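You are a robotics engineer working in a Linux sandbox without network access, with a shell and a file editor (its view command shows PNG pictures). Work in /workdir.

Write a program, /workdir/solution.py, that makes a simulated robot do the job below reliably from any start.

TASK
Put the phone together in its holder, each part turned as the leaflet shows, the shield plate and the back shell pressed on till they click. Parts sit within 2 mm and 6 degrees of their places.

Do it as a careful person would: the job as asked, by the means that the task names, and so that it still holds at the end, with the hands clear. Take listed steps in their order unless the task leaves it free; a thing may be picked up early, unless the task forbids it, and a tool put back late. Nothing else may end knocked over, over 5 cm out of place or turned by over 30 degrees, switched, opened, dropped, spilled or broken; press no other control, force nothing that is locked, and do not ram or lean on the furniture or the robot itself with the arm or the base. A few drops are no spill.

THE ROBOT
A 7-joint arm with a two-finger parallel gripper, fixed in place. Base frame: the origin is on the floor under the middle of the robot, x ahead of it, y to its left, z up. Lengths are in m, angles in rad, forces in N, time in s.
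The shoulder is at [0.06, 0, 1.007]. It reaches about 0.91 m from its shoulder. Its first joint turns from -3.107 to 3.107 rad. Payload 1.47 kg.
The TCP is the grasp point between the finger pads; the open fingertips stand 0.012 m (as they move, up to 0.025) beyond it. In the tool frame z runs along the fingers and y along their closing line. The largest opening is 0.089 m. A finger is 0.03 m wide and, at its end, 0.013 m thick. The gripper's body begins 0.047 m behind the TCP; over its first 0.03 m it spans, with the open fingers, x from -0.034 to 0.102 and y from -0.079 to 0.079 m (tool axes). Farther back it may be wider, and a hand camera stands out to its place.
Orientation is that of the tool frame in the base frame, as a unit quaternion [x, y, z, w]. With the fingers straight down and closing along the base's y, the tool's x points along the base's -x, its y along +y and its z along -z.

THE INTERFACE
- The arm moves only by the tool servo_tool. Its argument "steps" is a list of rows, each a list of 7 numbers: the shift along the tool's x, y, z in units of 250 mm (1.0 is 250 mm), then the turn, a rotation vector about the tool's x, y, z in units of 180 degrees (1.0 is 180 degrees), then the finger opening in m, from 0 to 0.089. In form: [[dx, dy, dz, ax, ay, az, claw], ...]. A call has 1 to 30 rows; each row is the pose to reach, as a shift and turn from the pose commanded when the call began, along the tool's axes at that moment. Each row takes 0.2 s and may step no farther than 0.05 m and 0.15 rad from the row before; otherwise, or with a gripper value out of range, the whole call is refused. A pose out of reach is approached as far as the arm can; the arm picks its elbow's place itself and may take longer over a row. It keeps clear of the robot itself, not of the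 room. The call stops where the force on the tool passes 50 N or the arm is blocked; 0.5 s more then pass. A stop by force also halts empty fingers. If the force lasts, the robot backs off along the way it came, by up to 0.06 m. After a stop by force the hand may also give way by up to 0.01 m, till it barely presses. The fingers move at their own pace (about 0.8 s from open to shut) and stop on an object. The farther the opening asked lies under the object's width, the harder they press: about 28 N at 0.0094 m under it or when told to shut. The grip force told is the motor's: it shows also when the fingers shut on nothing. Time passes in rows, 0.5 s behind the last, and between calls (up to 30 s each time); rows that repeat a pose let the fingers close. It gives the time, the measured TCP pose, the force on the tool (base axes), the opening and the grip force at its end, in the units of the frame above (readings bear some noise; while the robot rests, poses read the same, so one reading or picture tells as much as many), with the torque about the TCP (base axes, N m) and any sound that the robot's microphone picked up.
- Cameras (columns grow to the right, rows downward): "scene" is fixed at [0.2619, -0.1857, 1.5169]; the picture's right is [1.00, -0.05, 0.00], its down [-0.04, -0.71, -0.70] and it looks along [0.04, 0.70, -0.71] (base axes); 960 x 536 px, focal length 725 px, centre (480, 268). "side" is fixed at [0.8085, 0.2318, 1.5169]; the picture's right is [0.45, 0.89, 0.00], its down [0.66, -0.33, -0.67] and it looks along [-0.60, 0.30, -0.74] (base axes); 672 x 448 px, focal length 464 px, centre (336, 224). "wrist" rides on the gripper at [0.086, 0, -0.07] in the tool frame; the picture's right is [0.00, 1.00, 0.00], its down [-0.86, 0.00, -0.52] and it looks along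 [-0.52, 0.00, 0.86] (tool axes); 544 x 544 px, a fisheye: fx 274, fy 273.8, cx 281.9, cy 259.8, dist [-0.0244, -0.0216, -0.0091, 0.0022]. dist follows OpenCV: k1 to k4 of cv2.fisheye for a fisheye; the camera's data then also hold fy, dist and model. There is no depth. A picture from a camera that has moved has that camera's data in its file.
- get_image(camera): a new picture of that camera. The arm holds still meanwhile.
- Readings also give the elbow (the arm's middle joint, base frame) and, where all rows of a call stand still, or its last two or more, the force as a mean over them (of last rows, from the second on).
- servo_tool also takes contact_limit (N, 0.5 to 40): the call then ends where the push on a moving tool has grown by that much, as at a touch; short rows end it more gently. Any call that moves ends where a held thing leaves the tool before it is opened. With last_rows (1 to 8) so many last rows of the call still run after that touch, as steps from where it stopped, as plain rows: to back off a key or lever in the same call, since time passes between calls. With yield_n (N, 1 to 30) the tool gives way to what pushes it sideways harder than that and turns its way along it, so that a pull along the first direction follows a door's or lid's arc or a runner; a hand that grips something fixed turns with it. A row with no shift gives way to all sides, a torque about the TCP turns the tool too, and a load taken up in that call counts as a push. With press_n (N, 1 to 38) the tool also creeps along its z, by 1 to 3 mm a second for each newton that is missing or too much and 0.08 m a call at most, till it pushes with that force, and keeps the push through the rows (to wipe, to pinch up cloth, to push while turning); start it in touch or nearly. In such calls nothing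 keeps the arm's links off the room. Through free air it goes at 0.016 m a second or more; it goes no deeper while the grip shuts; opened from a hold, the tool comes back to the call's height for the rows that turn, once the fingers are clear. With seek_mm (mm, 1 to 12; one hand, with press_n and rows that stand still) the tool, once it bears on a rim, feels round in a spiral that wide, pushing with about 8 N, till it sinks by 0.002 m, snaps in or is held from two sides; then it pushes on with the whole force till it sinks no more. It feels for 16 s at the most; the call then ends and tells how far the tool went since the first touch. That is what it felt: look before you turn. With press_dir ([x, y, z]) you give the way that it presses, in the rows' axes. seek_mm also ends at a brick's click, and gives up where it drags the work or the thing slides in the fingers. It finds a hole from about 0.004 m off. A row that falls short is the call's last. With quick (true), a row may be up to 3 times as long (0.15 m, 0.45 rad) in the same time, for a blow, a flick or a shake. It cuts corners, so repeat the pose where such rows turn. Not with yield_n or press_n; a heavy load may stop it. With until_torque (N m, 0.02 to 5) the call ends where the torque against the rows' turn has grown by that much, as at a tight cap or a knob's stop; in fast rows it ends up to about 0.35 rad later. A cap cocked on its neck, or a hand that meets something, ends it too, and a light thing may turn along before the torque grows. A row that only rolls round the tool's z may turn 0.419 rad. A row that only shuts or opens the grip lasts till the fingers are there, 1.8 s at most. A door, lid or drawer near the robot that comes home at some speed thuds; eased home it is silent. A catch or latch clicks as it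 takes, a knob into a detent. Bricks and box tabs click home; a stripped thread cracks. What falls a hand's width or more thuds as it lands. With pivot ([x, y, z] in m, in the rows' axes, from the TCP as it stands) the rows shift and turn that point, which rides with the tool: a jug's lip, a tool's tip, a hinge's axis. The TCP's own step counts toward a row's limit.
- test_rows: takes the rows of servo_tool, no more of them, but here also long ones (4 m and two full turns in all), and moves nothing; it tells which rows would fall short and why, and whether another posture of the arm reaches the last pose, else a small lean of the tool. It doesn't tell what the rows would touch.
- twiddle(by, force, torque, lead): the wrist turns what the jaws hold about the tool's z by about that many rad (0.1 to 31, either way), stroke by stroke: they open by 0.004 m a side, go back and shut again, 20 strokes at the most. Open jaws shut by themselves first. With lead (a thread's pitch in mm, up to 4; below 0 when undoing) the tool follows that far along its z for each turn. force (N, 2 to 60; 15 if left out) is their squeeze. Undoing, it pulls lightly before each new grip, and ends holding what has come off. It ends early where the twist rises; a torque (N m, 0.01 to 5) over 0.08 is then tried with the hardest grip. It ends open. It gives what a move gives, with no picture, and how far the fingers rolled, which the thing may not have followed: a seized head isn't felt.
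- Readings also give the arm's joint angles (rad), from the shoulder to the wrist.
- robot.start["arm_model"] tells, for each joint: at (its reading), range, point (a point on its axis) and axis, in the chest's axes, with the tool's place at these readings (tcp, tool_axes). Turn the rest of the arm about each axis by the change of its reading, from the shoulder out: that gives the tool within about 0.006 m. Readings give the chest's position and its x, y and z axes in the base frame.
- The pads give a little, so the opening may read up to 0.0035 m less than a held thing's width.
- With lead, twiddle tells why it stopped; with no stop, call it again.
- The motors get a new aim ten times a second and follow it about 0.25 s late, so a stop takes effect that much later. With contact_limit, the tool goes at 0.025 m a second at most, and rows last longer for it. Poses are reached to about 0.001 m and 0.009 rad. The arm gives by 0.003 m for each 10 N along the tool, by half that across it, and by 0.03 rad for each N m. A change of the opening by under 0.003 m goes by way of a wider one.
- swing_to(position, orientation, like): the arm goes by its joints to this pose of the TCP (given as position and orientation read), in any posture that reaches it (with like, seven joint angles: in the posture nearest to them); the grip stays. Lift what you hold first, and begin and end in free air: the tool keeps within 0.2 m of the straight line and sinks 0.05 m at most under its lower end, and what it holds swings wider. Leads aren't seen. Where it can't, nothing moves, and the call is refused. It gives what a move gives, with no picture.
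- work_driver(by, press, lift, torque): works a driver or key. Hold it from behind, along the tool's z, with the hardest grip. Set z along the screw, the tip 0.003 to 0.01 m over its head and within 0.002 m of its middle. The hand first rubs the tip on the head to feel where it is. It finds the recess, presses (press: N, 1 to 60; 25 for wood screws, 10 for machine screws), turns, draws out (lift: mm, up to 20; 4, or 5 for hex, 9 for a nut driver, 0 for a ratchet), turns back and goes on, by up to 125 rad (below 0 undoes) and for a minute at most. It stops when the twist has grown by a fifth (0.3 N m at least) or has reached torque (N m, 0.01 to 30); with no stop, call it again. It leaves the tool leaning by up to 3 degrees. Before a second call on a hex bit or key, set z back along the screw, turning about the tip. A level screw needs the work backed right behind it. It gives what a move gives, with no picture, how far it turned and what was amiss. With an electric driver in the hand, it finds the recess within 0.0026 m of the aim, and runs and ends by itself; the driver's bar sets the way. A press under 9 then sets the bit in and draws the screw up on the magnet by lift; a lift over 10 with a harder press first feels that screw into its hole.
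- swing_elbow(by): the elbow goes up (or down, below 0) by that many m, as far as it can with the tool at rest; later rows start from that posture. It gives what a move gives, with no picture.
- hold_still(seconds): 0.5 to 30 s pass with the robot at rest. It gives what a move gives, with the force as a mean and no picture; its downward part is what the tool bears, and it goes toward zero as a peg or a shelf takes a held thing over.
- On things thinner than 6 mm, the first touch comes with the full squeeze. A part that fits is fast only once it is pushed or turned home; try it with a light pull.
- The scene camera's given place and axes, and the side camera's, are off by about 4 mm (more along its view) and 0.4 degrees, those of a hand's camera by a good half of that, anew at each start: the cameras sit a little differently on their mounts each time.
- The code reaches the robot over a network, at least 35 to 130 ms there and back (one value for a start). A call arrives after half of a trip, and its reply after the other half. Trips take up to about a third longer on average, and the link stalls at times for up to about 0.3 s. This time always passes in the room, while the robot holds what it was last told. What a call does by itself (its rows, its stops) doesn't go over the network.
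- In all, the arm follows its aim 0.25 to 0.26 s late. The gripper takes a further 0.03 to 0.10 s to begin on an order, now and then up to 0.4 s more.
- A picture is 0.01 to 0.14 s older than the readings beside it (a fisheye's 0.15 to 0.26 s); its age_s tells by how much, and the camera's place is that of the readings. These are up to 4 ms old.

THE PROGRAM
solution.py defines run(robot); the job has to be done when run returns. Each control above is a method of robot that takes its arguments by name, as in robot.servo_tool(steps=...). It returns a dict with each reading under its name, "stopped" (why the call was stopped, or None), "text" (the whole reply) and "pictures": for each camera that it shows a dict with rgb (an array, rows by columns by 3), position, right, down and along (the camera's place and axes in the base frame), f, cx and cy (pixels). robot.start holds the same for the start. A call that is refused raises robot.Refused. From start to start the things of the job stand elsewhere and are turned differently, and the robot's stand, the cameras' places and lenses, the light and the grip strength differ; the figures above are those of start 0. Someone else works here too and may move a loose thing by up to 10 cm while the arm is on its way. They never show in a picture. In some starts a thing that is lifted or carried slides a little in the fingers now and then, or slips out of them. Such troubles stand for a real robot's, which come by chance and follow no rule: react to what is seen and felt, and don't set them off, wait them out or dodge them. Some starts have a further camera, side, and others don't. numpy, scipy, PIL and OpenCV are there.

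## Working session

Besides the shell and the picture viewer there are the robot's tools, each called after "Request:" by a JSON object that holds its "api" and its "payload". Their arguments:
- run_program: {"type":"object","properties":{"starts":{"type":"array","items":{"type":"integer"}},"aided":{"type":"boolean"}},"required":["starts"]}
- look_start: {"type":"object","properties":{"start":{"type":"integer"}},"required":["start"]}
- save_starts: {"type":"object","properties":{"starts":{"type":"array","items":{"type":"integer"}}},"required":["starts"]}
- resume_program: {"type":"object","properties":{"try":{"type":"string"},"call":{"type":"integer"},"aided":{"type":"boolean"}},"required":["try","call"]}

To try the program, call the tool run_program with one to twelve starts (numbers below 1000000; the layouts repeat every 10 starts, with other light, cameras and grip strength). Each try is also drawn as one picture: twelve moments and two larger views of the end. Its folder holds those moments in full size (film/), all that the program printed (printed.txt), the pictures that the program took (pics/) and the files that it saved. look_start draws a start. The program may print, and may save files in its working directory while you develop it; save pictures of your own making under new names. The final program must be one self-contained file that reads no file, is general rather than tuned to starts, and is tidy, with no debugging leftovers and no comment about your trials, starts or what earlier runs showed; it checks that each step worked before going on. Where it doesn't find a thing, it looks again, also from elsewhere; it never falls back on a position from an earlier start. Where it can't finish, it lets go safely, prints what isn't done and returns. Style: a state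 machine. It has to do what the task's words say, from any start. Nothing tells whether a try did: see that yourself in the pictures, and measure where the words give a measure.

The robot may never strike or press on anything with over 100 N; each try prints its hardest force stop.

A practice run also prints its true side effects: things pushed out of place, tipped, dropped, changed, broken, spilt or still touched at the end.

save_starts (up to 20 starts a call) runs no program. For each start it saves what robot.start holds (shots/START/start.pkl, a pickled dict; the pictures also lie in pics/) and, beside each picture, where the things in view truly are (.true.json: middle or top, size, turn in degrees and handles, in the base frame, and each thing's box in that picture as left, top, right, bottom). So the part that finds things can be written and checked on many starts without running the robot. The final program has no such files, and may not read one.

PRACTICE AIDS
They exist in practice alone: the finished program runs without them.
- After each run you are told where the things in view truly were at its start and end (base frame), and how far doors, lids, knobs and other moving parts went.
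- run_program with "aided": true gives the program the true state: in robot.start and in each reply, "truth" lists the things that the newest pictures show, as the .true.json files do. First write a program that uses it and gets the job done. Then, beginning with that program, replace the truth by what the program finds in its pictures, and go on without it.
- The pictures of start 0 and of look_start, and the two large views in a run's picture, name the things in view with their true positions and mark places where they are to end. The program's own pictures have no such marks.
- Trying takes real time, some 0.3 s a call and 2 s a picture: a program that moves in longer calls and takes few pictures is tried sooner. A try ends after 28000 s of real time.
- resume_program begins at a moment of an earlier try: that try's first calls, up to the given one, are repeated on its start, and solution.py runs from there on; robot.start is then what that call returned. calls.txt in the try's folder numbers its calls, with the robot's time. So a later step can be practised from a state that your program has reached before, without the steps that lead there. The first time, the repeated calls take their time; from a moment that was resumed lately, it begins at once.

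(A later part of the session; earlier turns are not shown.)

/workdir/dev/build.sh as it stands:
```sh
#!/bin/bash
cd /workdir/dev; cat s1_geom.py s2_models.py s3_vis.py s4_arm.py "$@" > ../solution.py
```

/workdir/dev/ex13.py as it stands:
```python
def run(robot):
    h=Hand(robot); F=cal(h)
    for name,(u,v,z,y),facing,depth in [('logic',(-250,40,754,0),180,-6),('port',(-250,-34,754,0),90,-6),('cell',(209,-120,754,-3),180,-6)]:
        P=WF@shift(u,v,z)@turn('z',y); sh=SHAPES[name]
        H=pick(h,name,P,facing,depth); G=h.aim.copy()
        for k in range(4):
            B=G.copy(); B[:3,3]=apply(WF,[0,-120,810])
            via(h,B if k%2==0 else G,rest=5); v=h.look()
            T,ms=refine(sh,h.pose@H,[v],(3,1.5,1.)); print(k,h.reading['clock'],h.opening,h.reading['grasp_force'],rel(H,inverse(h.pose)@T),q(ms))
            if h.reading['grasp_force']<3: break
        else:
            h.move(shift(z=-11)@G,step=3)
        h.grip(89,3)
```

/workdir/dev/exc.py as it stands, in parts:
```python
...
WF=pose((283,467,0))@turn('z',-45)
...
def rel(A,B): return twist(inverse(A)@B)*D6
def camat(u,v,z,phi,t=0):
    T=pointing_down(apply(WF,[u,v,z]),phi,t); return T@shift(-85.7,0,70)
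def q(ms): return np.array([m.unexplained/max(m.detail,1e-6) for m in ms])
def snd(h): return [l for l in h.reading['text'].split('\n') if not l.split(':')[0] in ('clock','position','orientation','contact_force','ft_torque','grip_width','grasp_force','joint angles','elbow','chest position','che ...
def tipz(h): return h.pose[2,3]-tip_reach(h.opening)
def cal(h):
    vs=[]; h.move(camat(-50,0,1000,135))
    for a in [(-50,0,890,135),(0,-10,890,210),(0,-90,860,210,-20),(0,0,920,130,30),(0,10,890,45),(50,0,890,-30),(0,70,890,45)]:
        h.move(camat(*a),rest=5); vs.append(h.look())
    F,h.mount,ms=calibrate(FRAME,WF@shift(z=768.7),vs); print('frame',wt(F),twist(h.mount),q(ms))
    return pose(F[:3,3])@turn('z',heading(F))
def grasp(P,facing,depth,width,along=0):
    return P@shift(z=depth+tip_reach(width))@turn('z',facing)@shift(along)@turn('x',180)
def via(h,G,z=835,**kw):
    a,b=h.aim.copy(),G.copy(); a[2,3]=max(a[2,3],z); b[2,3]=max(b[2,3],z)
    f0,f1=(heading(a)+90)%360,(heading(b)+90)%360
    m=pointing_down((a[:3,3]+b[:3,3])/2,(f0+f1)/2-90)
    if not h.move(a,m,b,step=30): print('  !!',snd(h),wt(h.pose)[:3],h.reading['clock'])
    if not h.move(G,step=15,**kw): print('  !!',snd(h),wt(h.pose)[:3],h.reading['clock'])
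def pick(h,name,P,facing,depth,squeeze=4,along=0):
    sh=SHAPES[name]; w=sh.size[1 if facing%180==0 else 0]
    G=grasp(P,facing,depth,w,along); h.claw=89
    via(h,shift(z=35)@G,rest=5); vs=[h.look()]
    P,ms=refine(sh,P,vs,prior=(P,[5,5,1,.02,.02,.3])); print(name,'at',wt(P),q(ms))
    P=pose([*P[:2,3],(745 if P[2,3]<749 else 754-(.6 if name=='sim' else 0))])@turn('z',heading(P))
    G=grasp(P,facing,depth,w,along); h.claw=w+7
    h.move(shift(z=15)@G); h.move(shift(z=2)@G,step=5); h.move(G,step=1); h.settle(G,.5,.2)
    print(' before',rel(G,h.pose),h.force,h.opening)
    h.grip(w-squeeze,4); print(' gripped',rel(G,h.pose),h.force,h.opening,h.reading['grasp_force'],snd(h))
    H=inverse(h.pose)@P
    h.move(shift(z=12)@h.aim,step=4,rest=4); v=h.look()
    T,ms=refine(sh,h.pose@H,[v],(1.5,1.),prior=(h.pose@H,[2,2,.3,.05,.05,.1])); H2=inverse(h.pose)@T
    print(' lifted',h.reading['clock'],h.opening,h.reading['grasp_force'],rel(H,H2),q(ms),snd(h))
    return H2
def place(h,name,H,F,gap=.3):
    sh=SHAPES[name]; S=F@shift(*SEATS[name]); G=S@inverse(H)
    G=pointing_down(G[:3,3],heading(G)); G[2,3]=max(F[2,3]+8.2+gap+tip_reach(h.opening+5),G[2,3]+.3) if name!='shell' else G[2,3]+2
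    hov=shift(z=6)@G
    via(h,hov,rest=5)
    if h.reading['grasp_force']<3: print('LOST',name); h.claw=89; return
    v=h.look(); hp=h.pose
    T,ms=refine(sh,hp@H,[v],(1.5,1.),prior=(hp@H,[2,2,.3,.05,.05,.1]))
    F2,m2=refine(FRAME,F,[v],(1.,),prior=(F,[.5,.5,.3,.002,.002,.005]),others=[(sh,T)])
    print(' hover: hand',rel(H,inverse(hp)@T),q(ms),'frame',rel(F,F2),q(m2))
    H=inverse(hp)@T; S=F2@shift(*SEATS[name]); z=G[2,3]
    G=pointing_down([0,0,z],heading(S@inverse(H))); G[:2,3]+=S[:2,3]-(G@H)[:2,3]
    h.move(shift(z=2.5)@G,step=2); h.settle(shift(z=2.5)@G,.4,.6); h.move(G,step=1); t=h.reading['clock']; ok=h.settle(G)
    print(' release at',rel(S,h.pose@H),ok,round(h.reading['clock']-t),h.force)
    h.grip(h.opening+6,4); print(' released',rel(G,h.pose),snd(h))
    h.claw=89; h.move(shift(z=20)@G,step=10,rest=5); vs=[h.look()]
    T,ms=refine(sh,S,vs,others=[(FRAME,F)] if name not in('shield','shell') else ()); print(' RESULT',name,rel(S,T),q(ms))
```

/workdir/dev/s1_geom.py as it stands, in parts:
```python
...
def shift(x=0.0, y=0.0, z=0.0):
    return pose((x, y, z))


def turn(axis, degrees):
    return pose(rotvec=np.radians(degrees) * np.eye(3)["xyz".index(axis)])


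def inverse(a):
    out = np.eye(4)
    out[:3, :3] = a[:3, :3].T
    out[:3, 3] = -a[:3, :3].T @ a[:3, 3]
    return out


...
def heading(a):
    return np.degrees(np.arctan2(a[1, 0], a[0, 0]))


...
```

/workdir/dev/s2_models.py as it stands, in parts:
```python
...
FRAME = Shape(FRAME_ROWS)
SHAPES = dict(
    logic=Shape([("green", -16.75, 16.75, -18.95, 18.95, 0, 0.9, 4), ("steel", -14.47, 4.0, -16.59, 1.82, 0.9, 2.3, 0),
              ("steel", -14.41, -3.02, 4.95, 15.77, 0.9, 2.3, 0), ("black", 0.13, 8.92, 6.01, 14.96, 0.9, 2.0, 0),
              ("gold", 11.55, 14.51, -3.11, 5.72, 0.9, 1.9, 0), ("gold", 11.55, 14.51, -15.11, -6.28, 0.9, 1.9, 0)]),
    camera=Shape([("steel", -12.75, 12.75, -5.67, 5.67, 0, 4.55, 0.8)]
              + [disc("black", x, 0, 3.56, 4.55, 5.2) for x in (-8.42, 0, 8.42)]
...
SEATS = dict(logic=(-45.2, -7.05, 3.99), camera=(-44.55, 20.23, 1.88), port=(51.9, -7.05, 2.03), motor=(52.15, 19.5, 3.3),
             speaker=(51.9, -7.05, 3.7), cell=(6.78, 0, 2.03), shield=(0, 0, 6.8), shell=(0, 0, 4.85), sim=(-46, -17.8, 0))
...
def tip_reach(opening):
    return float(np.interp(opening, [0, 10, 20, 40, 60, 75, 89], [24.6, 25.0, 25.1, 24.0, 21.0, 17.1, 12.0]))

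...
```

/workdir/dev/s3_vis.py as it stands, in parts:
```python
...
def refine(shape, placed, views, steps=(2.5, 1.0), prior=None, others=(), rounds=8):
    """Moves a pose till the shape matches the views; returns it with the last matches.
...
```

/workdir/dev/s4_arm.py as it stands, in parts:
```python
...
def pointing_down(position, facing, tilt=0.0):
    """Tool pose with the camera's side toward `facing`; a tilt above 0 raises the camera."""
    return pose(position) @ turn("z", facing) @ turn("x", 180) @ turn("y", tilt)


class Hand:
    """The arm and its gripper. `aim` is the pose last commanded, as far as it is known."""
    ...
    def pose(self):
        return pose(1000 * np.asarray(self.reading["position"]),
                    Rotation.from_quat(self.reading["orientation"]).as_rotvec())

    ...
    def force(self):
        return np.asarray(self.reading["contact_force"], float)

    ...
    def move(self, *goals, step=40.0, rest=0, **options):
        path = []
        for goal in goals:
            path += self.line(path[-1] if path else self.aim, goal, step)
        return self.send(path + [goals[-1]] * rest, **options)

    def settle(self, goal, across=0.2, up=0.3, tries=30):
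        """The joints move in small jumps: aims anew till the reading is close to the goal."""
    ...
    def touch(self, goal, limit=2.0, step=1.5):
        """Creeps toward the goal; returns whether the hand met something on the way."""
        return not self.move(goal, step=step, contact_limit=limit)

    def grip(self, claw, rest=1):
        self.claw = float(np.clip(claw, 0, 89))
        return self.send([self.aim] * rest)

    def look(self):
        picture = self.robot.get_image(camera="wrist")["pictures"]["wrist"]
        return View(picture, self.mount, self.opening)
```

Request:
{"api": "run_program", "payload": {"starts": [2,52,62,72,82]}}

```text
start 2: the program ran to its end; ended at 163 s after 110 calls; force stops 0; side effects: none; picture: runs/016_start2/film.png
truly, at the start (base frame, m): logic board middle [0.134, 0.672, 0.755], turned -45.0 degrees; camera block middle [0.131, 0.603, 0.748], turned -73.0 degrees; port board middle [0.082, 0.62, 0.755], turned -45.0 degrees; coin motor middle [0.094, 0.578, 0.747], turned -44.0 degrees; small loudspeaker middle [0.143, 0.56, 0.755], turned -45.0 degrees; pouch cell middle [0.346, 0.234, 0.756], turned -48.0 degrees; sim carrier middle [0.057, 0.545, 0.746], turned -47.0 degrees; shield plate middle [0.403, 0.307, 0.755], turned -53.0 degrees; back shell middle [0.473, 0.359, 0.756], turned -45.0 degrees; empty phone frame middle [0.283, 0.467, 0.772], turned -45.0 degrees
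truly, at the end (base frame, m): logic board middle [0.136, 0.677, 0.755], turned -56.0 degrees; camera block middle [0.131, 0.603, 0.748], turned -73.0 degrees; port board middle [0.082, 0.62, 0.755], turned -45.0 degrees; coin motor middle [0.094, 0.578, 0.747], turned -44.0 degrees; small loudspeaker middle [0.143, 0.56, 0.755], turned -45.0 degrees; pouch cell middle [0.346, 0.233, 0.756], turned -48.0 degrees; sim carrier middle [0.057, 0.545, 0.746], turned -47.0 degrees; shield plate middle [0.403, 0.307, 0.755], turned -53.0 degrees; back shell middle [0.473, 0.359, 0.756], turned -45.0 degrees; empty phone frame middle [0.283, 0.467, 0.772], turned -45.0 degrees; swollen battery middle [0.739, 0.06, 0.745], turned -37.0 degrees
frame [ -0.13  -0.46 768.65   0.01   0.03   0.08] [ 3.08  0.5  -4.38 -0.    0.    0.  ] [0.41 0.49 0.49 0.37 0.47 0.43 0.54]
logic at [-250.55   39.45  754.53   -0.29   -0.51   -0.06] [0.34]
 before [-0.45 -0.21  0.12 -0.08  0.41 -0.03] [1.  0.  0.8] 45.1
 gripped [-0.24 -0.28  0.32 -0.02  0.26 -0.03] [ 0.2  0.  -0.8] 38.0 10.6 ['mean force: [0.07, -0.11, -0.05]']
 lifted 44.9 38.0 10.8 [ 0.49 -0.13 -0.24 -0.78 -0.43  0.08] [0.45] ['mean force: [0.06, 0.25, -0.23]']
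0 50.1 38.0 10.7 [ 0.07 -0.22 -6.72 -0.46  0.91 -0.19] [0.37]
1 55.6 38.0 11.3 [ 0.28  0.   -6.59 -0.18  0.66 -0.16] [0.38]
  !! ['stopped in row 4: the held thing left the tool; the commanded pose is now the measured one'] [-241.26   36.2   836.1 ] 57.2
2 63.3 33.099999999999994 0.0 [ 0.55  0.1  -0.09  2.64 -0.32 -2.8 ] [2.87]
port at [-250.32  -33.44  753.67    0.66    0.12    0.03] [0.39]
 before [-0.43 -0.49  0.1  -0.24  0.27  0.  ] [-0.7  0.7 -0.2] 27.3
 gripped [-0.5  -0.28  0.2   0.11  0.04  0.  ] [ 0.1 -0.5  0.5] 20.0 11.3 ['mean force: [0.01, 0.05, -0.05]']
 lifted 87.3 20.0 10.5 [-0.16 -0.65 -0.04  1.44  0.34  1.08] [0.49] ['mean force: [0.09, 0.03, 0.09]']
0 92.5 20.0 10.9 [-0.    1.97  1.1  -0.83 -4.02 -1.33] [0.72]
1 97.9 20.0 10.8 [-0.17 -4.45 -4.92 -3.12  0.25 -1.19] [0.5]
2 103.2 20.0 10.3 [ 0.24  1.47  1.23 -0.97 -4.38 -1.47] [0.74]
3 108.6 20.0 11.2 [-0.16 -3.53 -3.98 -2.72  0.4  -0.93] [0.5]
cell at [ 209.01 -120.29  754.08   -0.38    0.71   -3.29] [0.41]
 before [ 0.17  0.63 -0.07 -0.56 -0.13  0.12] [1.  0.5 0.2] 58.9
 gripped [ 0.16  0.49 -0.17 -0.56 -0.13 -0.39] [-0.1 -0.4  0.1] 52.3 10.5 ['mean force: [0.02, -0.2, 0.19]']
 lifted 137.7 52.3 10.0 [ 0.16  0.42  0.22 -0.29  0.5   0.29] [0.5] ['mean force: [0.11, 0.0, -0.26]']
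0 142.8 52.3 10.2 [ 0.26  0.11 -2.61  0.1  -0.22  0.01] [0.46]
1 148.1 52.3 10.0 [ 0.24  0.26 -2.49  0.03  0.09  0.01] [0.46]
2 153.2 52.3 10.4 [ 0.54  0.23 -2.66  0.07 -0.24  0.  ] [0.46]
3 158.6 52.3 10.1 [ 0.07  0.19 -2.48  0.02  0.09  0.07] [0.46]

start 52: the program ran to its end; ended at 172 s after 112 calls; force stops 0; side effects: none; picture: runs/016_start52/film.png
truly, at the start (base frame, m): logic board middle [0.134, 0.672, 0.755], turned -45.0 degrees; camera block middle [0.131, 0.603, 0.748], turned -73.0 degrees; port board middle [0.083, 0.62, 0.755], turned -45.0 degrees; coin motor middle [0.094, 0.578, 0.747], turned -44.0 degrees; small loudspeaker middle [0.143, 0.56, 0.755], turned -45.0 degrees; pouch cell middle [0.346, 0.234, 0.756], turned -48.0 degrees; sim carrier middle [0.057, 0.545, 0.746], turned -47.0 degrees; shield plate middle [0.403, 0.306, 0.755], turned -53.0 degrees; back shell middle [0.473, 0.358, 0.756], turned -45.0 degrees; empty phone frame middle [0.283, 0.467, 0.772], turned -45.0 degrees; swollen battery middle [0.739, 0.06, 0.745], turned -37.0 degrees; yellow scrap tray middle [0.806, 0.156, 0.757], turned -45.0 degrees
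truly, at the end (base frame, m): logic board middle [0.135, 0.672, 0.755], turned -45.0 degrees; camera block middle [0.131, 0.603, 0.748], turned -73.0 degrees; port board middle [0.083, 0.619, 0.755], turned -45.0 degrees; coin motor middle [0.094, 0.578, 0.747], turned -44.0 degrees; small loudspeaker middle [0.143, 0.56, 0.755], turned -45.0 degrees; pouch cell middle [0.346, 0.234, 0.756], turned -48.0 degrees; sim carrier middle [0.057, 0.545, 0.746], turned -47.0 degrees; shield plate middle [0.403, 0.306, 0.755], turned -53.0 degrees; back shell middle [0.473, 0.358, 0.756], turned -45.0 degrees; empty phone frame middle [0.283, 0.467, 0.772], turned -45.0 degrees
frame [  0.05  -0.25 768.62   0.01   0.01   0.21] [ 1.16  0.44 -4.26 -0.01  0.   -0.  ] [0.45 0.44 0.45 0.37 0.44 0.45 0.5 ]
logic at [-250.29   39.97  754.57   -0.36   -0.23    0.17] [0.27]
 before [ 0.03  0.33 -0.18  0.11 -0.04  0.1 ] [ 0.6 -0.4  0.6] 45.199999999999996
 gripped [ 0.03  0.33 -0.08  0.26  0.02  0.1 ] [ 0.7 -0.1  0.5] 38.0 13.4 ['mean force: [0.08, 0.29, 0.11]']
 lifted 51.0 38.0 13.0 [ 0.63  0.34 -0.   -0.63  0.12  0.18] [0.39] ['mean force: [-0.07, -0.16, 0.0]']
0 56.5 38.0 13.2 [ 0.65  0.37 -0.69 -0.33 -0.49 -0.25] [0.34]
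1 62.2 38.0 13.3 [-0.26  0.11 -0.07 -0.3  -0.16  0.02] [0.4]
2 67.6 38.0 13.3 [ 0.72 -0.07 -0.71 -0.42 -0.62 -0.24] [0.36]
3 73.2 38.0 13.1 [-0.1   0.16 -0.33 -0.3  -0.35  0.1 ] [0.4]
port at [-249.71  -33.72  753.65    0.86    0.25   -0.3 ] [0.39]
 before [-0.22  0.24  0.2  -0.04  0.11  0.14] [ 0.1 -0.2  1.2] 27.2
 gripped [ 0.14  0.73 -0.3  -0.04  0.11  0.14] [-0.6  1.   0.7] 20.1 13.1 ['mean force: [-0.14, -0.1, 0.28]']
 lifted 92.4 20.1 13.3 [ 1.15 -0.31 -0.05  1.19  1.53  0.92] [0.48] ['mean force: [0.05, -0.25, -0.27]']
0 97.7 20.1 13.2 [-0.26  1.37  1.34 -0.94 -2.52 -0.7 ] [0.72]
1 103.2 20.1 13.1 [-0.36 -1.57 -1.37 -1.12  0.63 -0.7 ] [0.49]
2 108.6 20.1 13.7 [-0.06  0.93  0.82 -1.86 -2.83 -0.47] [0.67]
3 114.1 20.1 12.8 [-0.28 -1.56 -1.24 -0.91  0.65 -0.38] [0.51]
cell at [ 209.36 -119.93  754.22   -0.37    0.45   -3.15] [0.42]
 before [ 0.27  0.06  0.13  0.06 -0.15 -0.1 ] [-0.7 -0.3 -0.4] 58.3
 gripped [ 0.2  -0.01  0.03  0.1  -0.05 -0.15] [ 0.4  0.2 -0.4] 52.1 13.4 ['mean force: [-0.06, -0.18, 0.19]']
 lifted 146.2 52.1 13.5 [ 0.49  0.31  0.25 -0.59 -0.13  0.23] [0.46] ['mean force: [-0.06, -0.06, -0.21]']
0 151.5 52.1 13.4 [ 0.19 -0.03 -0.39 -0.02 -0.06 -0.06] [0.43]
1 156.9 52.1 13.5 [-0.01 -0.47 -0.39 -0.15  0.04  0.01] [0.48]
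2 162.6 52.1 13.7 [ 0.27 -0.09 -0.63  0.03 -0.12 -0.06] [0.42]
3 168.1 52.1 14.0 [-0.39 -0.15 -0.1  -0.05  0.13  0.03] [0.44]

start 62: the program ran to its end; ended at 166 s after 111 calls; force stops 0; side effects: none; picture: runs/016_start62/film.png
truly, at the start (base frame, m): logic board middle [0.134, 0.672, 0.755], turned -45.0 degrees; camera block middle [0.131, 0.603, 0.748], turned -73.0 degrees; port board middle [0.082, 0.62, 0.755], turned -45.0 degrees; coin motor middle [0.094, 0.578, 0.747], turned -44.0 degrees; small loudspeaker middle [0.143, 0.56, 0.755], turned -45.0 degrees; pouch cell middle [0.346, 0.234, 0.756], turned -48.0 degrees; sim carrier middle [0.057, 0.545, 0.746], turned -47.0 degrees; shield plate middle [0.403, 0.307, 0.755], turned -53.0 degrees; back shell middle [0.473, 0.359, 0.756], turned -45.0 degrees; empty phone frame middle [0.283, 0.467, 0.772], turned -45.0 degrees; leaflet middle [0.396, 0.708, 0.873], turned -47.0 degrees
truly, at the end (base frame, m): logic board middle [0.134, 0.671, 0.755], turned -44.0 degrees; port board middle [0.083, 0.621, 0.755], turned -45.0 degrees; small loudspeaker middle [0.143, 0.56, 0.755], turned -45.0 degrees; pouch cell middle [0.344, 0.238, 0.756], turned -48.0 degrees; sim carrier middle [0.057, 0.545, 0.746], turned -47.0 degrees; shield plate middle [0.403, 0.307, 0.755], turned -53.0 degrees; back shell middle [0.473, 0.359, 0.756], turned -45.0 degrees; empty phone frame middle [0.283, 0.467, 0.772], turned -45.0 degrees; swollen battery middle [0.739, 0.06, 0.745], turned -37.0 degrees
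frame [ -0.14  -0.57 768.23  -0.     0.02   0.04] [-1.57 -0.67  2.04  0.    0.   -0.  ] [0.43 0.48 0.45 0.35 0.42 0.45 0.53]
logic at [-250.53   39.38  754.34   -0.22   -0.37    0.23] [0.22]
 before [ 0.14  0.14  0.32  0.11 -0.04  0.25] [ 0.6  0.  -0.3] 44.8
 gripped [ 0.21  0.07  0.22  0.04  0.11 -0.26] [ 0.2 -0.2  0.5] 38.199999999999996 8.4 ['mean force: [-0.07, 0.13, 0.06]']
 lifted 57.7 38.199999999999996 8.5 [ 0.24  0.08 -0.32 -0.14  0.03  0.16] [0.32] ['mean force: [-0.03, -0.29, 0.34]']
0 62.8 38.199999999999996 7.4 [ 1.08 -0.24 -0.99 -0.1  -0.63 -0.32] [0.33]
1 69.6 38.199999999999996 8.0 [ 0.72 -0.01 -0.68  0.17 -0.73 -0.26] [0.34]
2 74.8 38.199999999999996 8.2 [ 0.77  0.04 -0.66  0.02 -0.78 -0.34] [0.34]
3 80.3 38.199999999999996 8.4 [ 0.83 -0.17 -0.68  0.35 -0.75 -0.28] [0.34]
port at [-250.21  -33.55  753.64    0.45    0.3     0.  ] [0.37]
 before [ 0.46 -0.25  0.2   0.34 -0.23 -0.02] [-0.8 -0.1  0. ] 26.4
 gripped [ 0.46 -0.25  0.3   0.34 -0.23 -0.02] [ 0.5 -0.2 -0.3] 19.900000000000002 8.2 ['mean force: [-0.17, -0.14, 0.04]']
 lifted 101.7 19.900000000000002 8.4 [-0.06  0.33 -0.02  0.85 -0.19  0.53] [0.46] ['mean force: [0.04, 0.0, 0.19]']
0 106.8 19.900000000000002 7.6 [-0.22  1.15  1.04 -1.17 -2.87 -0.07] [0.67]
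1 112.2 19.900000000000002 8.0 [-0.26 -1.46 -1.04 -0.9   0.06 -0.32] [0.46]
2 117.3 19.900000000000002 8.1 [-0.13  2.99  2.24  0.25 -2.44  0.37] [0.61]
3 122.8 19.900000000000002 8.0 [-0.28 -1.59 -1.26 -1.09  0.05 -0.39] [0.47]
cell at [ 209.08 -120.36  754.03   -0.25    0.57   -3.24] [0.4]
 before [-0.02 -0.2   0.13 -0.05 -0.1  -0.24] [-0.1  0.  -0.1] 58.8
 gripped [-0.59 -0.31 -0.17 -0.16  0.2   0.07] [0.2 0.7 0.1] 52.0 8.3 ['mean force: [0.15, -0.03, 0.13]']
 lifted 140.5 52.0 7.9 [ 0.81 -0.37  0.08 -0.93 -0.12 -0.2 ] [0.49] ['mean force: [-0.26, 0.11, -0.49]']
0 145.7 52.0 8.2 [-0.02 -0.15 -0.3   0.14 -0.23 -0.03] [0.46]
1 150.9 52.0 8.4 [-0.09  0.07  0.04 -0.08 -0.01 -0.06] [0.49]
2 156.1 52.0 8.4 [ 0.01 -0.09 -3.73  0.33  0.2   0.  ] [0.45]
3 161.7 52.400000000000006 9.1 [ 2.63  0.35 -0.85  0.46 -2.77  1.38] [1.]

start 72: the program ran to its end; ended at 173 s after 118 calls; force stops 0; side effects: none; picture: runs/016_start72/film.png
truly, at the start (base frame, m): logic board middle [0.134, 0.672, 0.755], turned -45.0 degrees; camera block middle [0.131, 0.603, 0.748], turned -73.0 degrees; port board middle [0.082, 0.62, 0.755], turned -45.0 degrees; small loudspeaker middle [0.143, 0.56, 0.755], turned -45.0 degrees; pouch cell middle [0.346, 0.234, 0.756], turned -48.0 degrees; sim carrier middle [0.057, 0.545, 0.746], turned -47.0 degrees; shield plate middle [0.403, 0.307, 0.755], turned -53.0 degrees; back shell middle [0.473, 0.359, 0.756], turned -45.0 degrees
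truly, at the end (base frame, m): logic board middle [0.134, 0.672, 0.755], turned -45.0 degrees; camera block middle [0.131, 0.603, 0.748], turned -73.0 degrees; port board middle [0.083, 0.62, 0.755], turned -45.0 degrees; small loudspeaker middle [0.143, 0.56, 0.755], turned -45.0 degrees; pouch cell middle [0.347, 0.234, 0.756], turned -48.0 degrees; sim carrier middle [0.057, 0.545, 0.746], turned -47.0 degrees; shield plate middle [0.403, 0.307, 0.755], turned -53.0 degrees; back shell middle [0.473, 0.359, 0.756], turned -45.0 degrees; empty phone frame middle [0.283, 0.467, 0.772], turned -45.0 degrees
frame [ -0.08  -0.14 768.79   0.01   0.01   0.06] [ 0.61 -1.45 -2.06  0.    0.   -0.  ] [0.43 0.5  0.51 0.37 0.44 0.46 0.55]
logic at [-251.36   39.82  755.7    -0.43   -0.45    0.02] [0.33]
 before [-0.27  0.13  0.12  0.   -0.    0.05] [ 0.9  0.4 -0.4] 45.3
 gripped [-0.34  0.06  0.12  0.   -0.    0.05] [-0.5 -0.7  0. ] 38.0 10.4 ['mean force: [0.13, -0.06, 0.03]']
 lifted 51.0 38.0 10.2 [ 1.88  0.26 -0.16 -0.04 -0.76 -0.44] [0.44] ['mean force: [-0.03, 0.06, -0.15]']
0 56.1 38.0 9.9 [ 0.67 -0.06 -0.79 -0.   -0.5  -0.08] [0.38]
1 61.6 38.0 9.8 [ 0.38 -0.34 -0.62 -0.3  -0.81 -0.13] [0.47]
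2 66.8 38.0 10.4 [ 0.5  -0.2  -0.94 -0.01 -0.57 -0.01] [0.36]
3 72.4 38.0 9.5 [ 0.21 -0.03 -0.36 -0.37 -0.58 -0.03] [0.43]
port at [-250.22  -33.59  753.71    1.26    0.35   -0.17] [0.37]
 before [-0.14  0.4  -0.2   0.29  0.49 -0.09] [ 0.5 -0.6  0.3] 27.099999999999998
 gripped [-0.14  0.4  -0.2   0.29  0.49 -0.09] [0.  0.3 0.9] 19.900000000000002 10.1 ['mean force: [0.08, -0.25, -0.05]']
 lifted 99.2 19.900000000000002 9.4 [ 0.19 -0.91  0.01  0.98  0.32  0.99] [0.44] ['mean force: [0.13, 0.09, -0.36]']
0 104.3 19.900000000000002 10.2 [-0.01  3.28  2.67  1.   -2.29  0.57] [0.59]
1 109.8 19.900000000000002 9.6 [ 0.3   0.48  0.02  0.03  0.19 -0.07] [0.43]
2 115.1 19.900000000000002 9.9 [ 0.19  2.61  1.94  0.73 -1.99  0.34] [0.55]
3 120.7 19.900000000000002 10.3 [0.15 1.06 0.21 0.35 0.01 0.22] [0.42]
cell at [ 209.03 -120.14  754.43   -0.02    0.67   -3.26] [0.4]
 before [0.03 0.36 0.23 0.   0.   0.05] [-1.   0.2  0.6] 58.8
 gripped [0.03 0.36 0.13 0.   0.   0.05] [-0.4  0.1  1.2] 52.0 9.6 ['mean force: [-0.11, 0.05, 0.15]']
 lifted 148.8 52.0 10.1 [ 0.09  0.1   0.14 -0.37  0.22 -0.17] [0.45] ['mean force: [-0.29, -0.11, -0.33]']
0 153.8 52.0 9.7 [ 0.33  0.5   0.01  0.08 -0.17 -0.02] [0.43]
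1 159.1 52.0 10.1 [-0.03  0.28  0.39 -0.04  0.14 -0.  ] [0.45]
2 164.4 52.0 10.6 [ 0.27  0.2   0.11  0.04 -0.11 -0.04] [0.43]
3 169.6 52.0 10.3 [ 0.06  0.5   0.63 -0.03  0.1  -0.01] [0.45]

start 82: the program ran to its end; ended at 158 s after 95 calls; force stops 0; side effects: none; picture: runs/016_start82/film.png
truly, at the start (base frame, m): logic board middle [0.134, 0.672, 0.755], turned -45.0 degrees; camera block middle [0.131, 0.603, 0.748], turned -73.0 degrees; port board middle [0.082, 0.62, 0.755], turned -45.0 degrees; small loudspeaker middle [0.143, 0.56, 0.755], turned -45.0 degrees; pouch cell middle [0.346, 0.234, 0.756], turned -48.0 degrees; sim carrier middle [0.057, 0.545, 0.746], turned -47.0 degrees; shield plate middle [0.403, 0.307, 0.755], turned -53.0 degrees; back shell middle [0.473, 0.359, 0.756], turned -45.0 degrees
truly, at the end (base frame, m): logic board middle [0.135, 0.672, 0.755], turned -45.0 degrees; camera block middle [0.131, 0.603, 0.748], turned -73.0 degrees; port board middle [0.083, 0.62, 0.755], turned -45.0 degrees; small loudspeaker middle [0.143, 0.56, 0.755], turned -45.0 degrees; pouch cell middle [0.346, 0.241, 0.756], turned -45.0 degrees; sim carrier middle [0.057, 0.545, 0.746], turned -47.0 degrees; shield plate middle [0.403, 0.307, 0.755], turned -53.0 degrees; back shell middle [0.473, 0.359, 0.756], turned -45.0 degrees; empty phone frame middle [0.283, 0.467, 0.772], turned -45.0 degrees
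frame [ -0.13  -0.34 768.36   0.     0.02   0.14] [-0.09 -1.33 -0.67  0.    0.   -0.  ] [0.48 0.57 0.52 0.39 0.52 0.49 0.56]
logic at [-251.13   39.43  754.42   -0.03   -0.14    0.3 ] [0.31]
 before [-0.18  0.38  0.02 -0.06  0.15 -0.14] [ 0.5 -0.6 -0.6] 44.900000000000006
 gripped [ 0.53  0.67  0.02 -0.17  0.19 -0.14] [0.  0.  0.8] 38.1 10.7 ['mean force: [0.12, 0.03, 0.35]']
 lifted 49.2 38.1 10.6 [ 0.74  0.71 -0.29 -0.62 -0.49  0.67] [0.44] ['mean force: [0.06, -0.09, -0.41]']
0 54.8 38.1 11.1 [ 0.97  0.39 -0.88 -0.62 -0.4  -0.37] [0.42]
1 60.4 38.1 10.5 [ 0.51  0.27 -0.63 -0.27 -0.59 -0.35] [0.4]
2 66.0 38.1 11.2 [ 0.75 -0.14 -5.44 -0.08  0.05 -0.95] [0.37]
3 72.0 38.1 11.8 [ 0.43  0.24 -5.04  0.02 -0.03 -0.77] [0.39]
port at [-250.19  -33.48  753.38    0.86    0.01   -0.03] [0.35]
 before [-0.18  0.44  0.1  -0.13  0.32  0.2 ] [ 0.1 -0.2 -0.1] 26.9
 gripped [-0.25  0.23  0.2  -0.13  0.32  0.2 ] [ 0.3 -0.5  0.8] 19.900000000000002 10.0 ['mean force: [-0.08, 0.04, 0.08]']
 lifted 91.1 19.900000000000002 10.1 [ 0.45  0.09 -0.03  2.    0.99  0.62] [0.53] ['mean force: [-0.18, 0.02, 0.03]']
0 96.6 19.900000000000002 10.2 [-0.09  2.98  3.03  0.11 -2.95  0.12] [0.67]
1 102.3 19.900000000000002 10.0 [ 0.05 -1.08 -2.13 -1.26 -0.39 -0.46] [0.46]
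2 107.7 19.900000000000002 10.0 [ 0.27  3.19  1.33  0.91 -2.41 -0.5 ] [0.68]
3 113.4 19.900000000000002 10.4 [ 0.15 -0.49 -1.98 -1.21 -0.31 -0.32] [0.47]
cell at [ 209.26 -120.37  753.96   -0.6     0.62   -3.18] [0.44]
 before [-0.54 -0.02  0.23 -0.1   0.05 -0.13] [ 0.3 -0.7  0.3] 59.0
 gripped [-0.54 -0.02  0.13 -0.1   0.05 -0.13] [ 0.3 -0.1  0.5] 52.0 10.6 ['mean force: [0.08, 0.06, 0.35]']
 lifted 145.7 52.0 10.7 [ 0.36  0.03 -0.29 -0.97  0.48  0.07] [0.51] ['mean force: [-0.01, -0.04, -0.05]']
0 151.1 52.0 11.4 [ 0.22  0.11 -5.02 -1.41 -0.27 -0.07] [0.46]
  !! ['stopped in row 3: the held thing left the tool; the commanded pose is now the measured one'] [ 208.6  -120.77  815.8 ] 155.4
1 155.4 48.2 0.1 [ 6.63 -2.43 -5.78 -6.77 -5.41 -1.69] [1.12]
```

```bash
cd /workdir/dev; sed -i 's/H=pick(h,name,P,facing,depth); G/H=pick(h,name,P,facing,depth,squeeze=12); G/; s/,-6)/,-8)/g' ex13.py; sed -i "s/T,ms=refine(sh,h.pose@H,\[v\],(3,1.5,1.)); print(k,h.reading\['clock'\],h.opening,h.reading\['grasp_force'\],rel(H,inverse(h.pose)@T),q(ms))/T,ms=min((refine(sh,h.pose@H@shift(z=d),[v],(2,1.),prior=(h.pose@H@shift(z=d),[.3,.3,5,.02,.02,.02])) for d in (0,-4,-8)),key=lambda r:q(r[1])[0]); print(k,h.reading['clock'],h.reading['grasp_force'],rel(H,inverse(h.pose)@T)[2].round(1),q(ms))/" ex13.py; sed -i "s/^    print(' before'/    if 0: print(' before'/; s/; print(' gripped'.*$//" exc.py; ./build.sh exc.py ex13.py; grep -n "d in" ex13.py | head -2
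```

```text
9:            T,ms=min((refine(sh,h.pose@H@shift(z=d),[v],(2,1.),prior=(h.pose@H@shift(z=d),[.3,.3,5,.02,.02,.02])) for d in (0,-4,-8)),key=lambda r:q(r[1])[0]); print(k,h.reading['clock'],h.reading['grasp_force'],rel(H,inverse(h.pose)@T)[2].round(1),q(ms))
```

Request:
{"api": "run_program", "payload": {"starts": [2,62,82]}}

```text
start 2: the program ran to its end; ended at 166 s after 103 calls; force stops 0; side effects: none; picture: runs/017_start2/film.png
truly, at the start (base frame, m): logic board middle [0.134, 0.672, 0.755], turned -45.0 degrees; camera block middle [0.131, 0.603, 0.748], turned -73.0 degrees; port board middle [0.082, 0.62, 0.755], turned -45.0 degrees; coin motor middle [0.094, 0.578, 0.747], turned -44.0 degrees; small loudspeaker middle [0.143, 0.56, 0.755], turned -45.0 degrees; pouch cell middle [0.346, 0.234, 0.756], turned -48.0 degrees; sim carrier middle [0.057, 0.545, 0.746], turned -47.0 degrees; shield plate middle [0.403, 0.307, 0.755], turned -53.0 degrees; back shell middle [0.473, 0.359, 0.756], turned -45.0 degrees; empty phone frame middle [0.283, 0.467, 0.772], turned -45.0 degrees
truly, at the end (base frame, m): logic board middle [0.135, 0.672, 0.755], turned -45.0 degrees; camera block middle [0.131, 0.603, 0.748], turned -73.0 degrees; port board middle [0.082, 0.62, 0.755], turned -45.0 degrees; coin motor middle [0.094, 0.578, 0.747], turned -44.0 degrees; small loudspeaker middle [0.143, 0.56, 0.755], turned -45.0 degrees; pouch cell middle [0.346, 0.234, 0.756], turned -48.0 degrees; sim carrier middle [0.057, 0.545, 0.746], turned -47.0 degrees; shield plate middle [0.403, 0.307, 0.755], turned -53.0 degrees; back shell middle [0.473, 0.359, 0.756], turned -45.0 degrees; empty phone frame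 middle [0.283, 0.467, 0.772], turned -45.0 degrees; swollen battery middle [0.739, 0.06, 0.745], turned -37.0 degrees
frame [ -0.03  -0.38 768.45   0.01   0.03   0.07] [ 3.26  0.05 -4.26 -0.01  0.    0.  ] [0.46 0.49 0.51 0.38 0.51 0.44 0.54]
logic at [-250.67   39.68  754.28    0.18   -1.61    0.11] [0.36]
 lifted 46.1 38.199999999999996 27.6 [ 0.15  0.8  -0.1  -0.34 -0.42  0.14] [0.39] ['mean force: [0.01, -0.24, 0.03]']
0 51.2 27.7 -0.2 [0.38]
1 56.8 27.8 0.2 [0.39]
2 62.4 28.2 -0.4 [0.39]
3 69.5 28.0 0.0 [0.41]
port at [-250.2   -33.47  753.77    0.33    0.17    0.25] [0.33]
 lifted 97.2 20.1 28.2 [ 0.17  0.27 -0.03  0.87  0.28  1.16] [0.43] ['mean force: [0.0, -0.16, -0.14]']
0 102.4 27.9 0.1 [0.68]
1 108.0 27.7 0.2 [0.45]
2 113.4 27.8 0.2 [0.67]
3 119.0 27.5 0.1 [0.42]
cell at [ 209.41 -120.05  754.05   -0.47    0.59   -3.22] [0.44]
 lifted 139.8 52.1 28.0 [-0.22  0.08 -0.08 -0.41  0.21 -0.41] [0.55] ['mean force: [-0.2, -0.24, -0.23]']
0 144.7 28.4 -2.1 [0.48]
1 150.5 27.8 -2.1 [0.48]
2 156.2 28.6 -2.3 [0.48]
3 161.8 28.3 -2.1 [0.5]

start 62: the program ran to its end; ended at 156 s after 96 calls; force stops 0; side effects: none; picture: runs/017_start62/film.png
truly, at the start (base frame, m): logic board middle [0.134, 0.672, 0.755], turned -45.0 degrees; camera block middle [0.131, 0.603, 0.748], turned -73.0 degrees; port board middle [0.082, 0.62, 0.755], turned -45.0 degrees; coin motor middle [0.094, 0.578, 0.747], turned -44.0 degrees; small loudspeaker middle [0.143, 0.56, 0.755], turned -45.0 degrees; pouch cell middle [0.346, 0.234, 0.756], turned -48.0 degrees; sim carrier middle [0.057, 0.545, 0.746], turned -47.0 degrees; shield plate middle [0.403, 0.307, 0.755], turned -53.0 degrees; back shell middle [0.473, 0.359, 0.756], turned -45.0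 degrees; empty phone frame middle [0.283, 0.467, 0.772], turned -45.0 degrees; leaflet middle [0.396, 0.708, 0.873], turned -47.0 degrees
truly, at the end (base frame, m): logic board middle [0.133, 0.673, 0.755], turned -45.0 degrees; port board middle [0.082, 0.62, 0.755], turned -45.0 degrees; small loudspeaker middle [0.143, 0.56, 0.755], turned -45.0 degrees; pouch cell middle [0.346, 0.235, 0.756], turned -48.0 degrees; sim carrier middle [0.057, 0.545, 0.746], turned -47.0 degrees; shield plate middle [0.403, 0.307, 0.755], turned -53.0 degrees; back shell middle [0.473, 0.359, 0.756], turned -45.0 degrees; empty phone frame middle [0.283, 0.467, 0.772], turned -45.0 degrees; swollen battery middle [0.739, 0.06, 0.745], turned -37.0 degrees
frame [ -0.13  -0.59 768.08  -0.01   0.02   0.09] [-1.53 -0.85  2.08 -0.   -0.   -0.  ] [0.41 0.47 0.45 0.35 0.42 0.45 0.55]
logic at [-250.5    39.48  754.25   -0.37   -0.93    0.04] [0.22]
 lifted 44.6 37.900000000000006 20.6 [-0.4  -0.22 -0.07  0.48 -0.38  0.27] [0.32] ['mean force: [-0.15, 0.17, 0.09]']
0 49.7 21.6 -0.2 [0.32]
1 55.4 20.9 -0.5 [0.32]
2 60.8 21.1 -1.0 [0.31]
3 66.5 20.6 -0.3 [0.31]
port at [-250.35  -33.76  753.64    0.87    0.06   -0.09] [0.36]
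 lifted 89.3 20.2 20.8 [-0.15 -0.1   0.01  0.4   0.15 -0.17] [0.42] ['mean force: [-0.12, 0.07, 0.11]']
0 94.4 21.3 -0.6 [0.56]
1 99.9 21.2 -0.4 [0.42]
2 105.2 21.2 -0.8 [0.54]
3 110.7 21.1 -2.1 [0.48]
cell at [ 208.94 -120.51  753.9    -0.67    0.45   -3.24] [0.4]
 lifted 129.6 52.1 21.0 [ 0.17 -1.02 -0.59 -0.61  0.06 -0.22] [0.48] ['mean force: [0.2, 0.2, -0.37]']
0 134.5 21.2 0.0 [0.44]
1 140.5 21.1 0.0 [0.48]
2 146.2 20.6 -0.0 [0.44]
3 152.1 20.8 0.1 [0.47]

start 82: the program ran to its end; ended at 176 s after 103 calls; force stops 0; side effects: none; picture: runs/017_start82/film.png
truly, at the start (base frame, m): logic board middle [0.134, 0.672, 0.755], turned -45.0 degrees; camera block middle [0.131, 0.603, 0.748], turned -73.0 degrees; port board middle [0.082, 0.62, 0.755], turned -45.0 degrees; small loudspeaker middle [0.143, 0.56, 0.755], turned -45.0 degrees; pouch cell middle [0.346, 0.234, 0.756], turned -48.0 degrees; sim carrier middle [0.057, 0.545, 0.746], turned -47.0 degrees; shield plate middle [0.403, 0.307, 0.755], turned -53.0 degrees; back shell middle [0.473, 0.359, 0.756], turned -45.0 degrees
truly, at the end (base frame, m): logic board middle [0.135, 0.673, 0.755], turned -45.0 degrees; camera block middle [0.131, 0.603, 0.748], turned -73.0 degrees; port board middle [0.083, 0.62, 0.755], turned -45.0 degrees; small loudspeaker middle [0.143, 0.56, 0.755], turned -45.0 degrees; pouch cell middle [0.349, 0.235, 0.756], turned -48.0 degrees; sim carrier middle [0.057, 0.545, 0.746], turned -47.0 degrees; shield plate middle [0.403, 0.307, 0.755], turned -53.0 degrees; back shell middle [0.473, 0.359, 0.756], turned -45.0 degrees; empty phone frame middle [0.283, 0.467, 0.772], turned -45.0 degrees
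frame [ -0.15  -0.34 768.35   0.01   0.02   0.22] [-0.19 -1.2  -0.7   0.    0.   -0.  ] [0.51 0.56 0.54 0.39 0.48 0.46 0.57]
logic at [-250.7    39.81  754.49   -0.48   -0.62    0.42] [0.31]
 lifted 52.5 37.6 27.6 [ 0.45 -0.06  0.03  0.21 -0.5   0.72] [0.43] ['mean force: [-0.13, 0.15, 0.14]']
0 58.1 28.3 -0.1 [0.38]
1 64.2 28.1 -4.3 [0.44]
2 70.0 27.4 -4.4 [0.41]
3 75.9 27.8 -4.3 [0.45]
port at [-250.04  -33.47  753.4     1.06   -0.07   -0.01] [0.35]
 lifted 94.5 20.2 27.3 [ 0.35  0.11 -0.03  1.5   0.47  1.03] [0.51] ['mean force: [-0.13, -0.02, -0.09]']
0 99.9 27.6 -0.3 [0.68]
1 105.7 27.8 0.4 [0.51]
2 111.2 27.7 0.0 [0.65]
3 117.0 28.1 -0.0 [0.5]
cell at [ 209.2  -120.01  753.75   -0.64    0.63   -3.13] [0.41]
 lifted 148.1 52.1 28.3 [ 0.61  0.05 -0.35 -0.59  0.43 -0.19] [0.5] ['mean force: [-0.12, -0.1, -0.22]']
0 153.3 27.7 -6.0 [0.46]
1 159.1 27.7 -6.1 [0.46]
2 165.2 28.2 -6.6 [0.46]
3 171.4 27.9 -6.3 [0.46]
```

```bash
cd /workdir/dev
python - <<'EOF'
s=open('exc.py').read()
s=s[:s.index('def place(')]+'''
def inhand(h,name,H,v):
    sh=SHAPES[name]; hp=h.pose
    T,ms=refine(sh,hp@H,[v],(1.5,1.),prior=(hp@H,[2,2,.15,.02,.02,.1]))
    return inverse(hp)@T,T,ms
def stage(h,name,H,u,v):
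    S=WF@shift(u,v,754.2-(.6 if name=='sim' else 0)); G=S@inverse(H); G=pointing_down(G[:3,3],heading(G))
    h.move(shift(z=3)@G,step=15); h.move(G,step=1.5); h.settle(G,.4,.4,8); h.grip(h.opening+6,2); h.move(shift(z=10)@G); return S
def place(h,name,H,F,gap=.5,more=5):
    sh=SHAPES[name]; S=F@shift(*SEATS[name]); G=S@inverse(H)
    G=pointing_down(G[:3,3],heading(G)); G[2,3]=F[2,3]+(8.2 if name!='shell' else 6.)+gap+tip_reach(h.opening)
    hov=shift(z=3)@G
    via(h,hov,z=812,rest=5)
    if h.reading['grasp_force']<3: print('LOST',name); h.claw=89; return
    v=h.look(); H2,T,ms=inhand(h,name,H,v)
    F2,m2=refine(FRAME,F,[v],(1.,),prior=(F,[.2,.2,.1,.001,.001,.002]),others=[(sh,T)])
    print(' hover: hand',rel(H,H2),q(ms),'frame',rel(F,F2),q(m2))
    H=H2; S=F2@shift(*SEATS[name]); z=G[2,3]
    G=pointing_down([0,0,z],heading(S@inverse(H))); G[:2,3]+=S[:2,3]-(G@H)[:2,3]
    h.move(G,step=1); t=h.reading['clock']; ok=h.settle(G,.2,.45)
    print(' release at',rel(S,h.pose@H),ok,round(h.reading['clock']-t),h.force)
    h.grip(h.opening+more,2); print(' released',rel(G,h.pose),snd(h))
    h.move(shift(z=8)@G,step=10); h.claw=89; h.move(shift(z=20)@G,step=10,rest=5); vs=[h.look()]
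    T,ms=refine(sh,S,vs,others=[(FRAME,F)] if name not in('shield','shell') else (),prior=(S,[2,2,.2,.1,.1,.1])); print(' RESULT',name,rel(S,T),q(ms))
def press(h,F,x,y,z,force):
    h.claw=0; G=grasp(F@shift(x,y,z),180,0,0); h.move(shift(z=12)@G,rest=3); h.move(shift(z=3)@G,step=3); h.touch(shift(z=-3)@G); print(' touch',x,y,tipz(h)-F[2,3],h.force,snd(h)[1:])
    G=h.aim
    for k in range(1,14):
        h.move(shift(z=-k)@G); print('   ',k,round(tipz(h)-F[2,3],2),h.force[2],snd(h))
        if h.force[2]>force or h.reading['stopped']: break
    h.move(shift(z=12)@G,step=5)
'''
open('exc.py','w').write(s)
EOF
cat > ex14.py <<'EOF'
PED=dict(logic=(-250,40),camera=(-165,40),port=(-250,-33.3),motor=(-250,-100),speaker=(-165,-33.3),sim=(-165,-101))
def run(robot):
    h=Hand(robot); F=cal(h)
    pickle.dump((F,h.mount),open('cal.pkl','wb'))
    for name,(u,v,z,y),facing,depth in [('logic',(-250,40,754,0),180,0),('camera',(-204,-11,745,-28),180,.5),('port',(-250,-34,754,0),90,0),('motor',(-212,-55,745,0),180,0),('speaker',(-165,-33,754,0),90,0),('cell',(209,-120,754,-3),180,0),('shield',(198,-28,754,-8),180,0)]:
        P=WF@shift(u,v,z)@turn('z',y)
        if z<750:
            H=pick(h,name,P,facing,depth,3); P=stage(h,name,H,*PED[name])
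        H=pick(h,name,P,facing,-7.5,8); place(h,name,H,F)
    via(h,camat(0,0,900,135),rest=5); h.look()
    press(h,F,0,0,8,30)
    via(h,camat(0,0,900,135),rest=5); h.look()
    h.claw=89
    for a in [(-250,0,860,45),(-165,0,860,45),(-210,-70,860,45),(-210,-40,860,135),(-300,-30,830,135,-10),(-210,-130,850,225)]: via(h,camat(*a),rest=5); h.look()
EOF
./build.sh exc.py ex14.py
```

```text
(no output)
```

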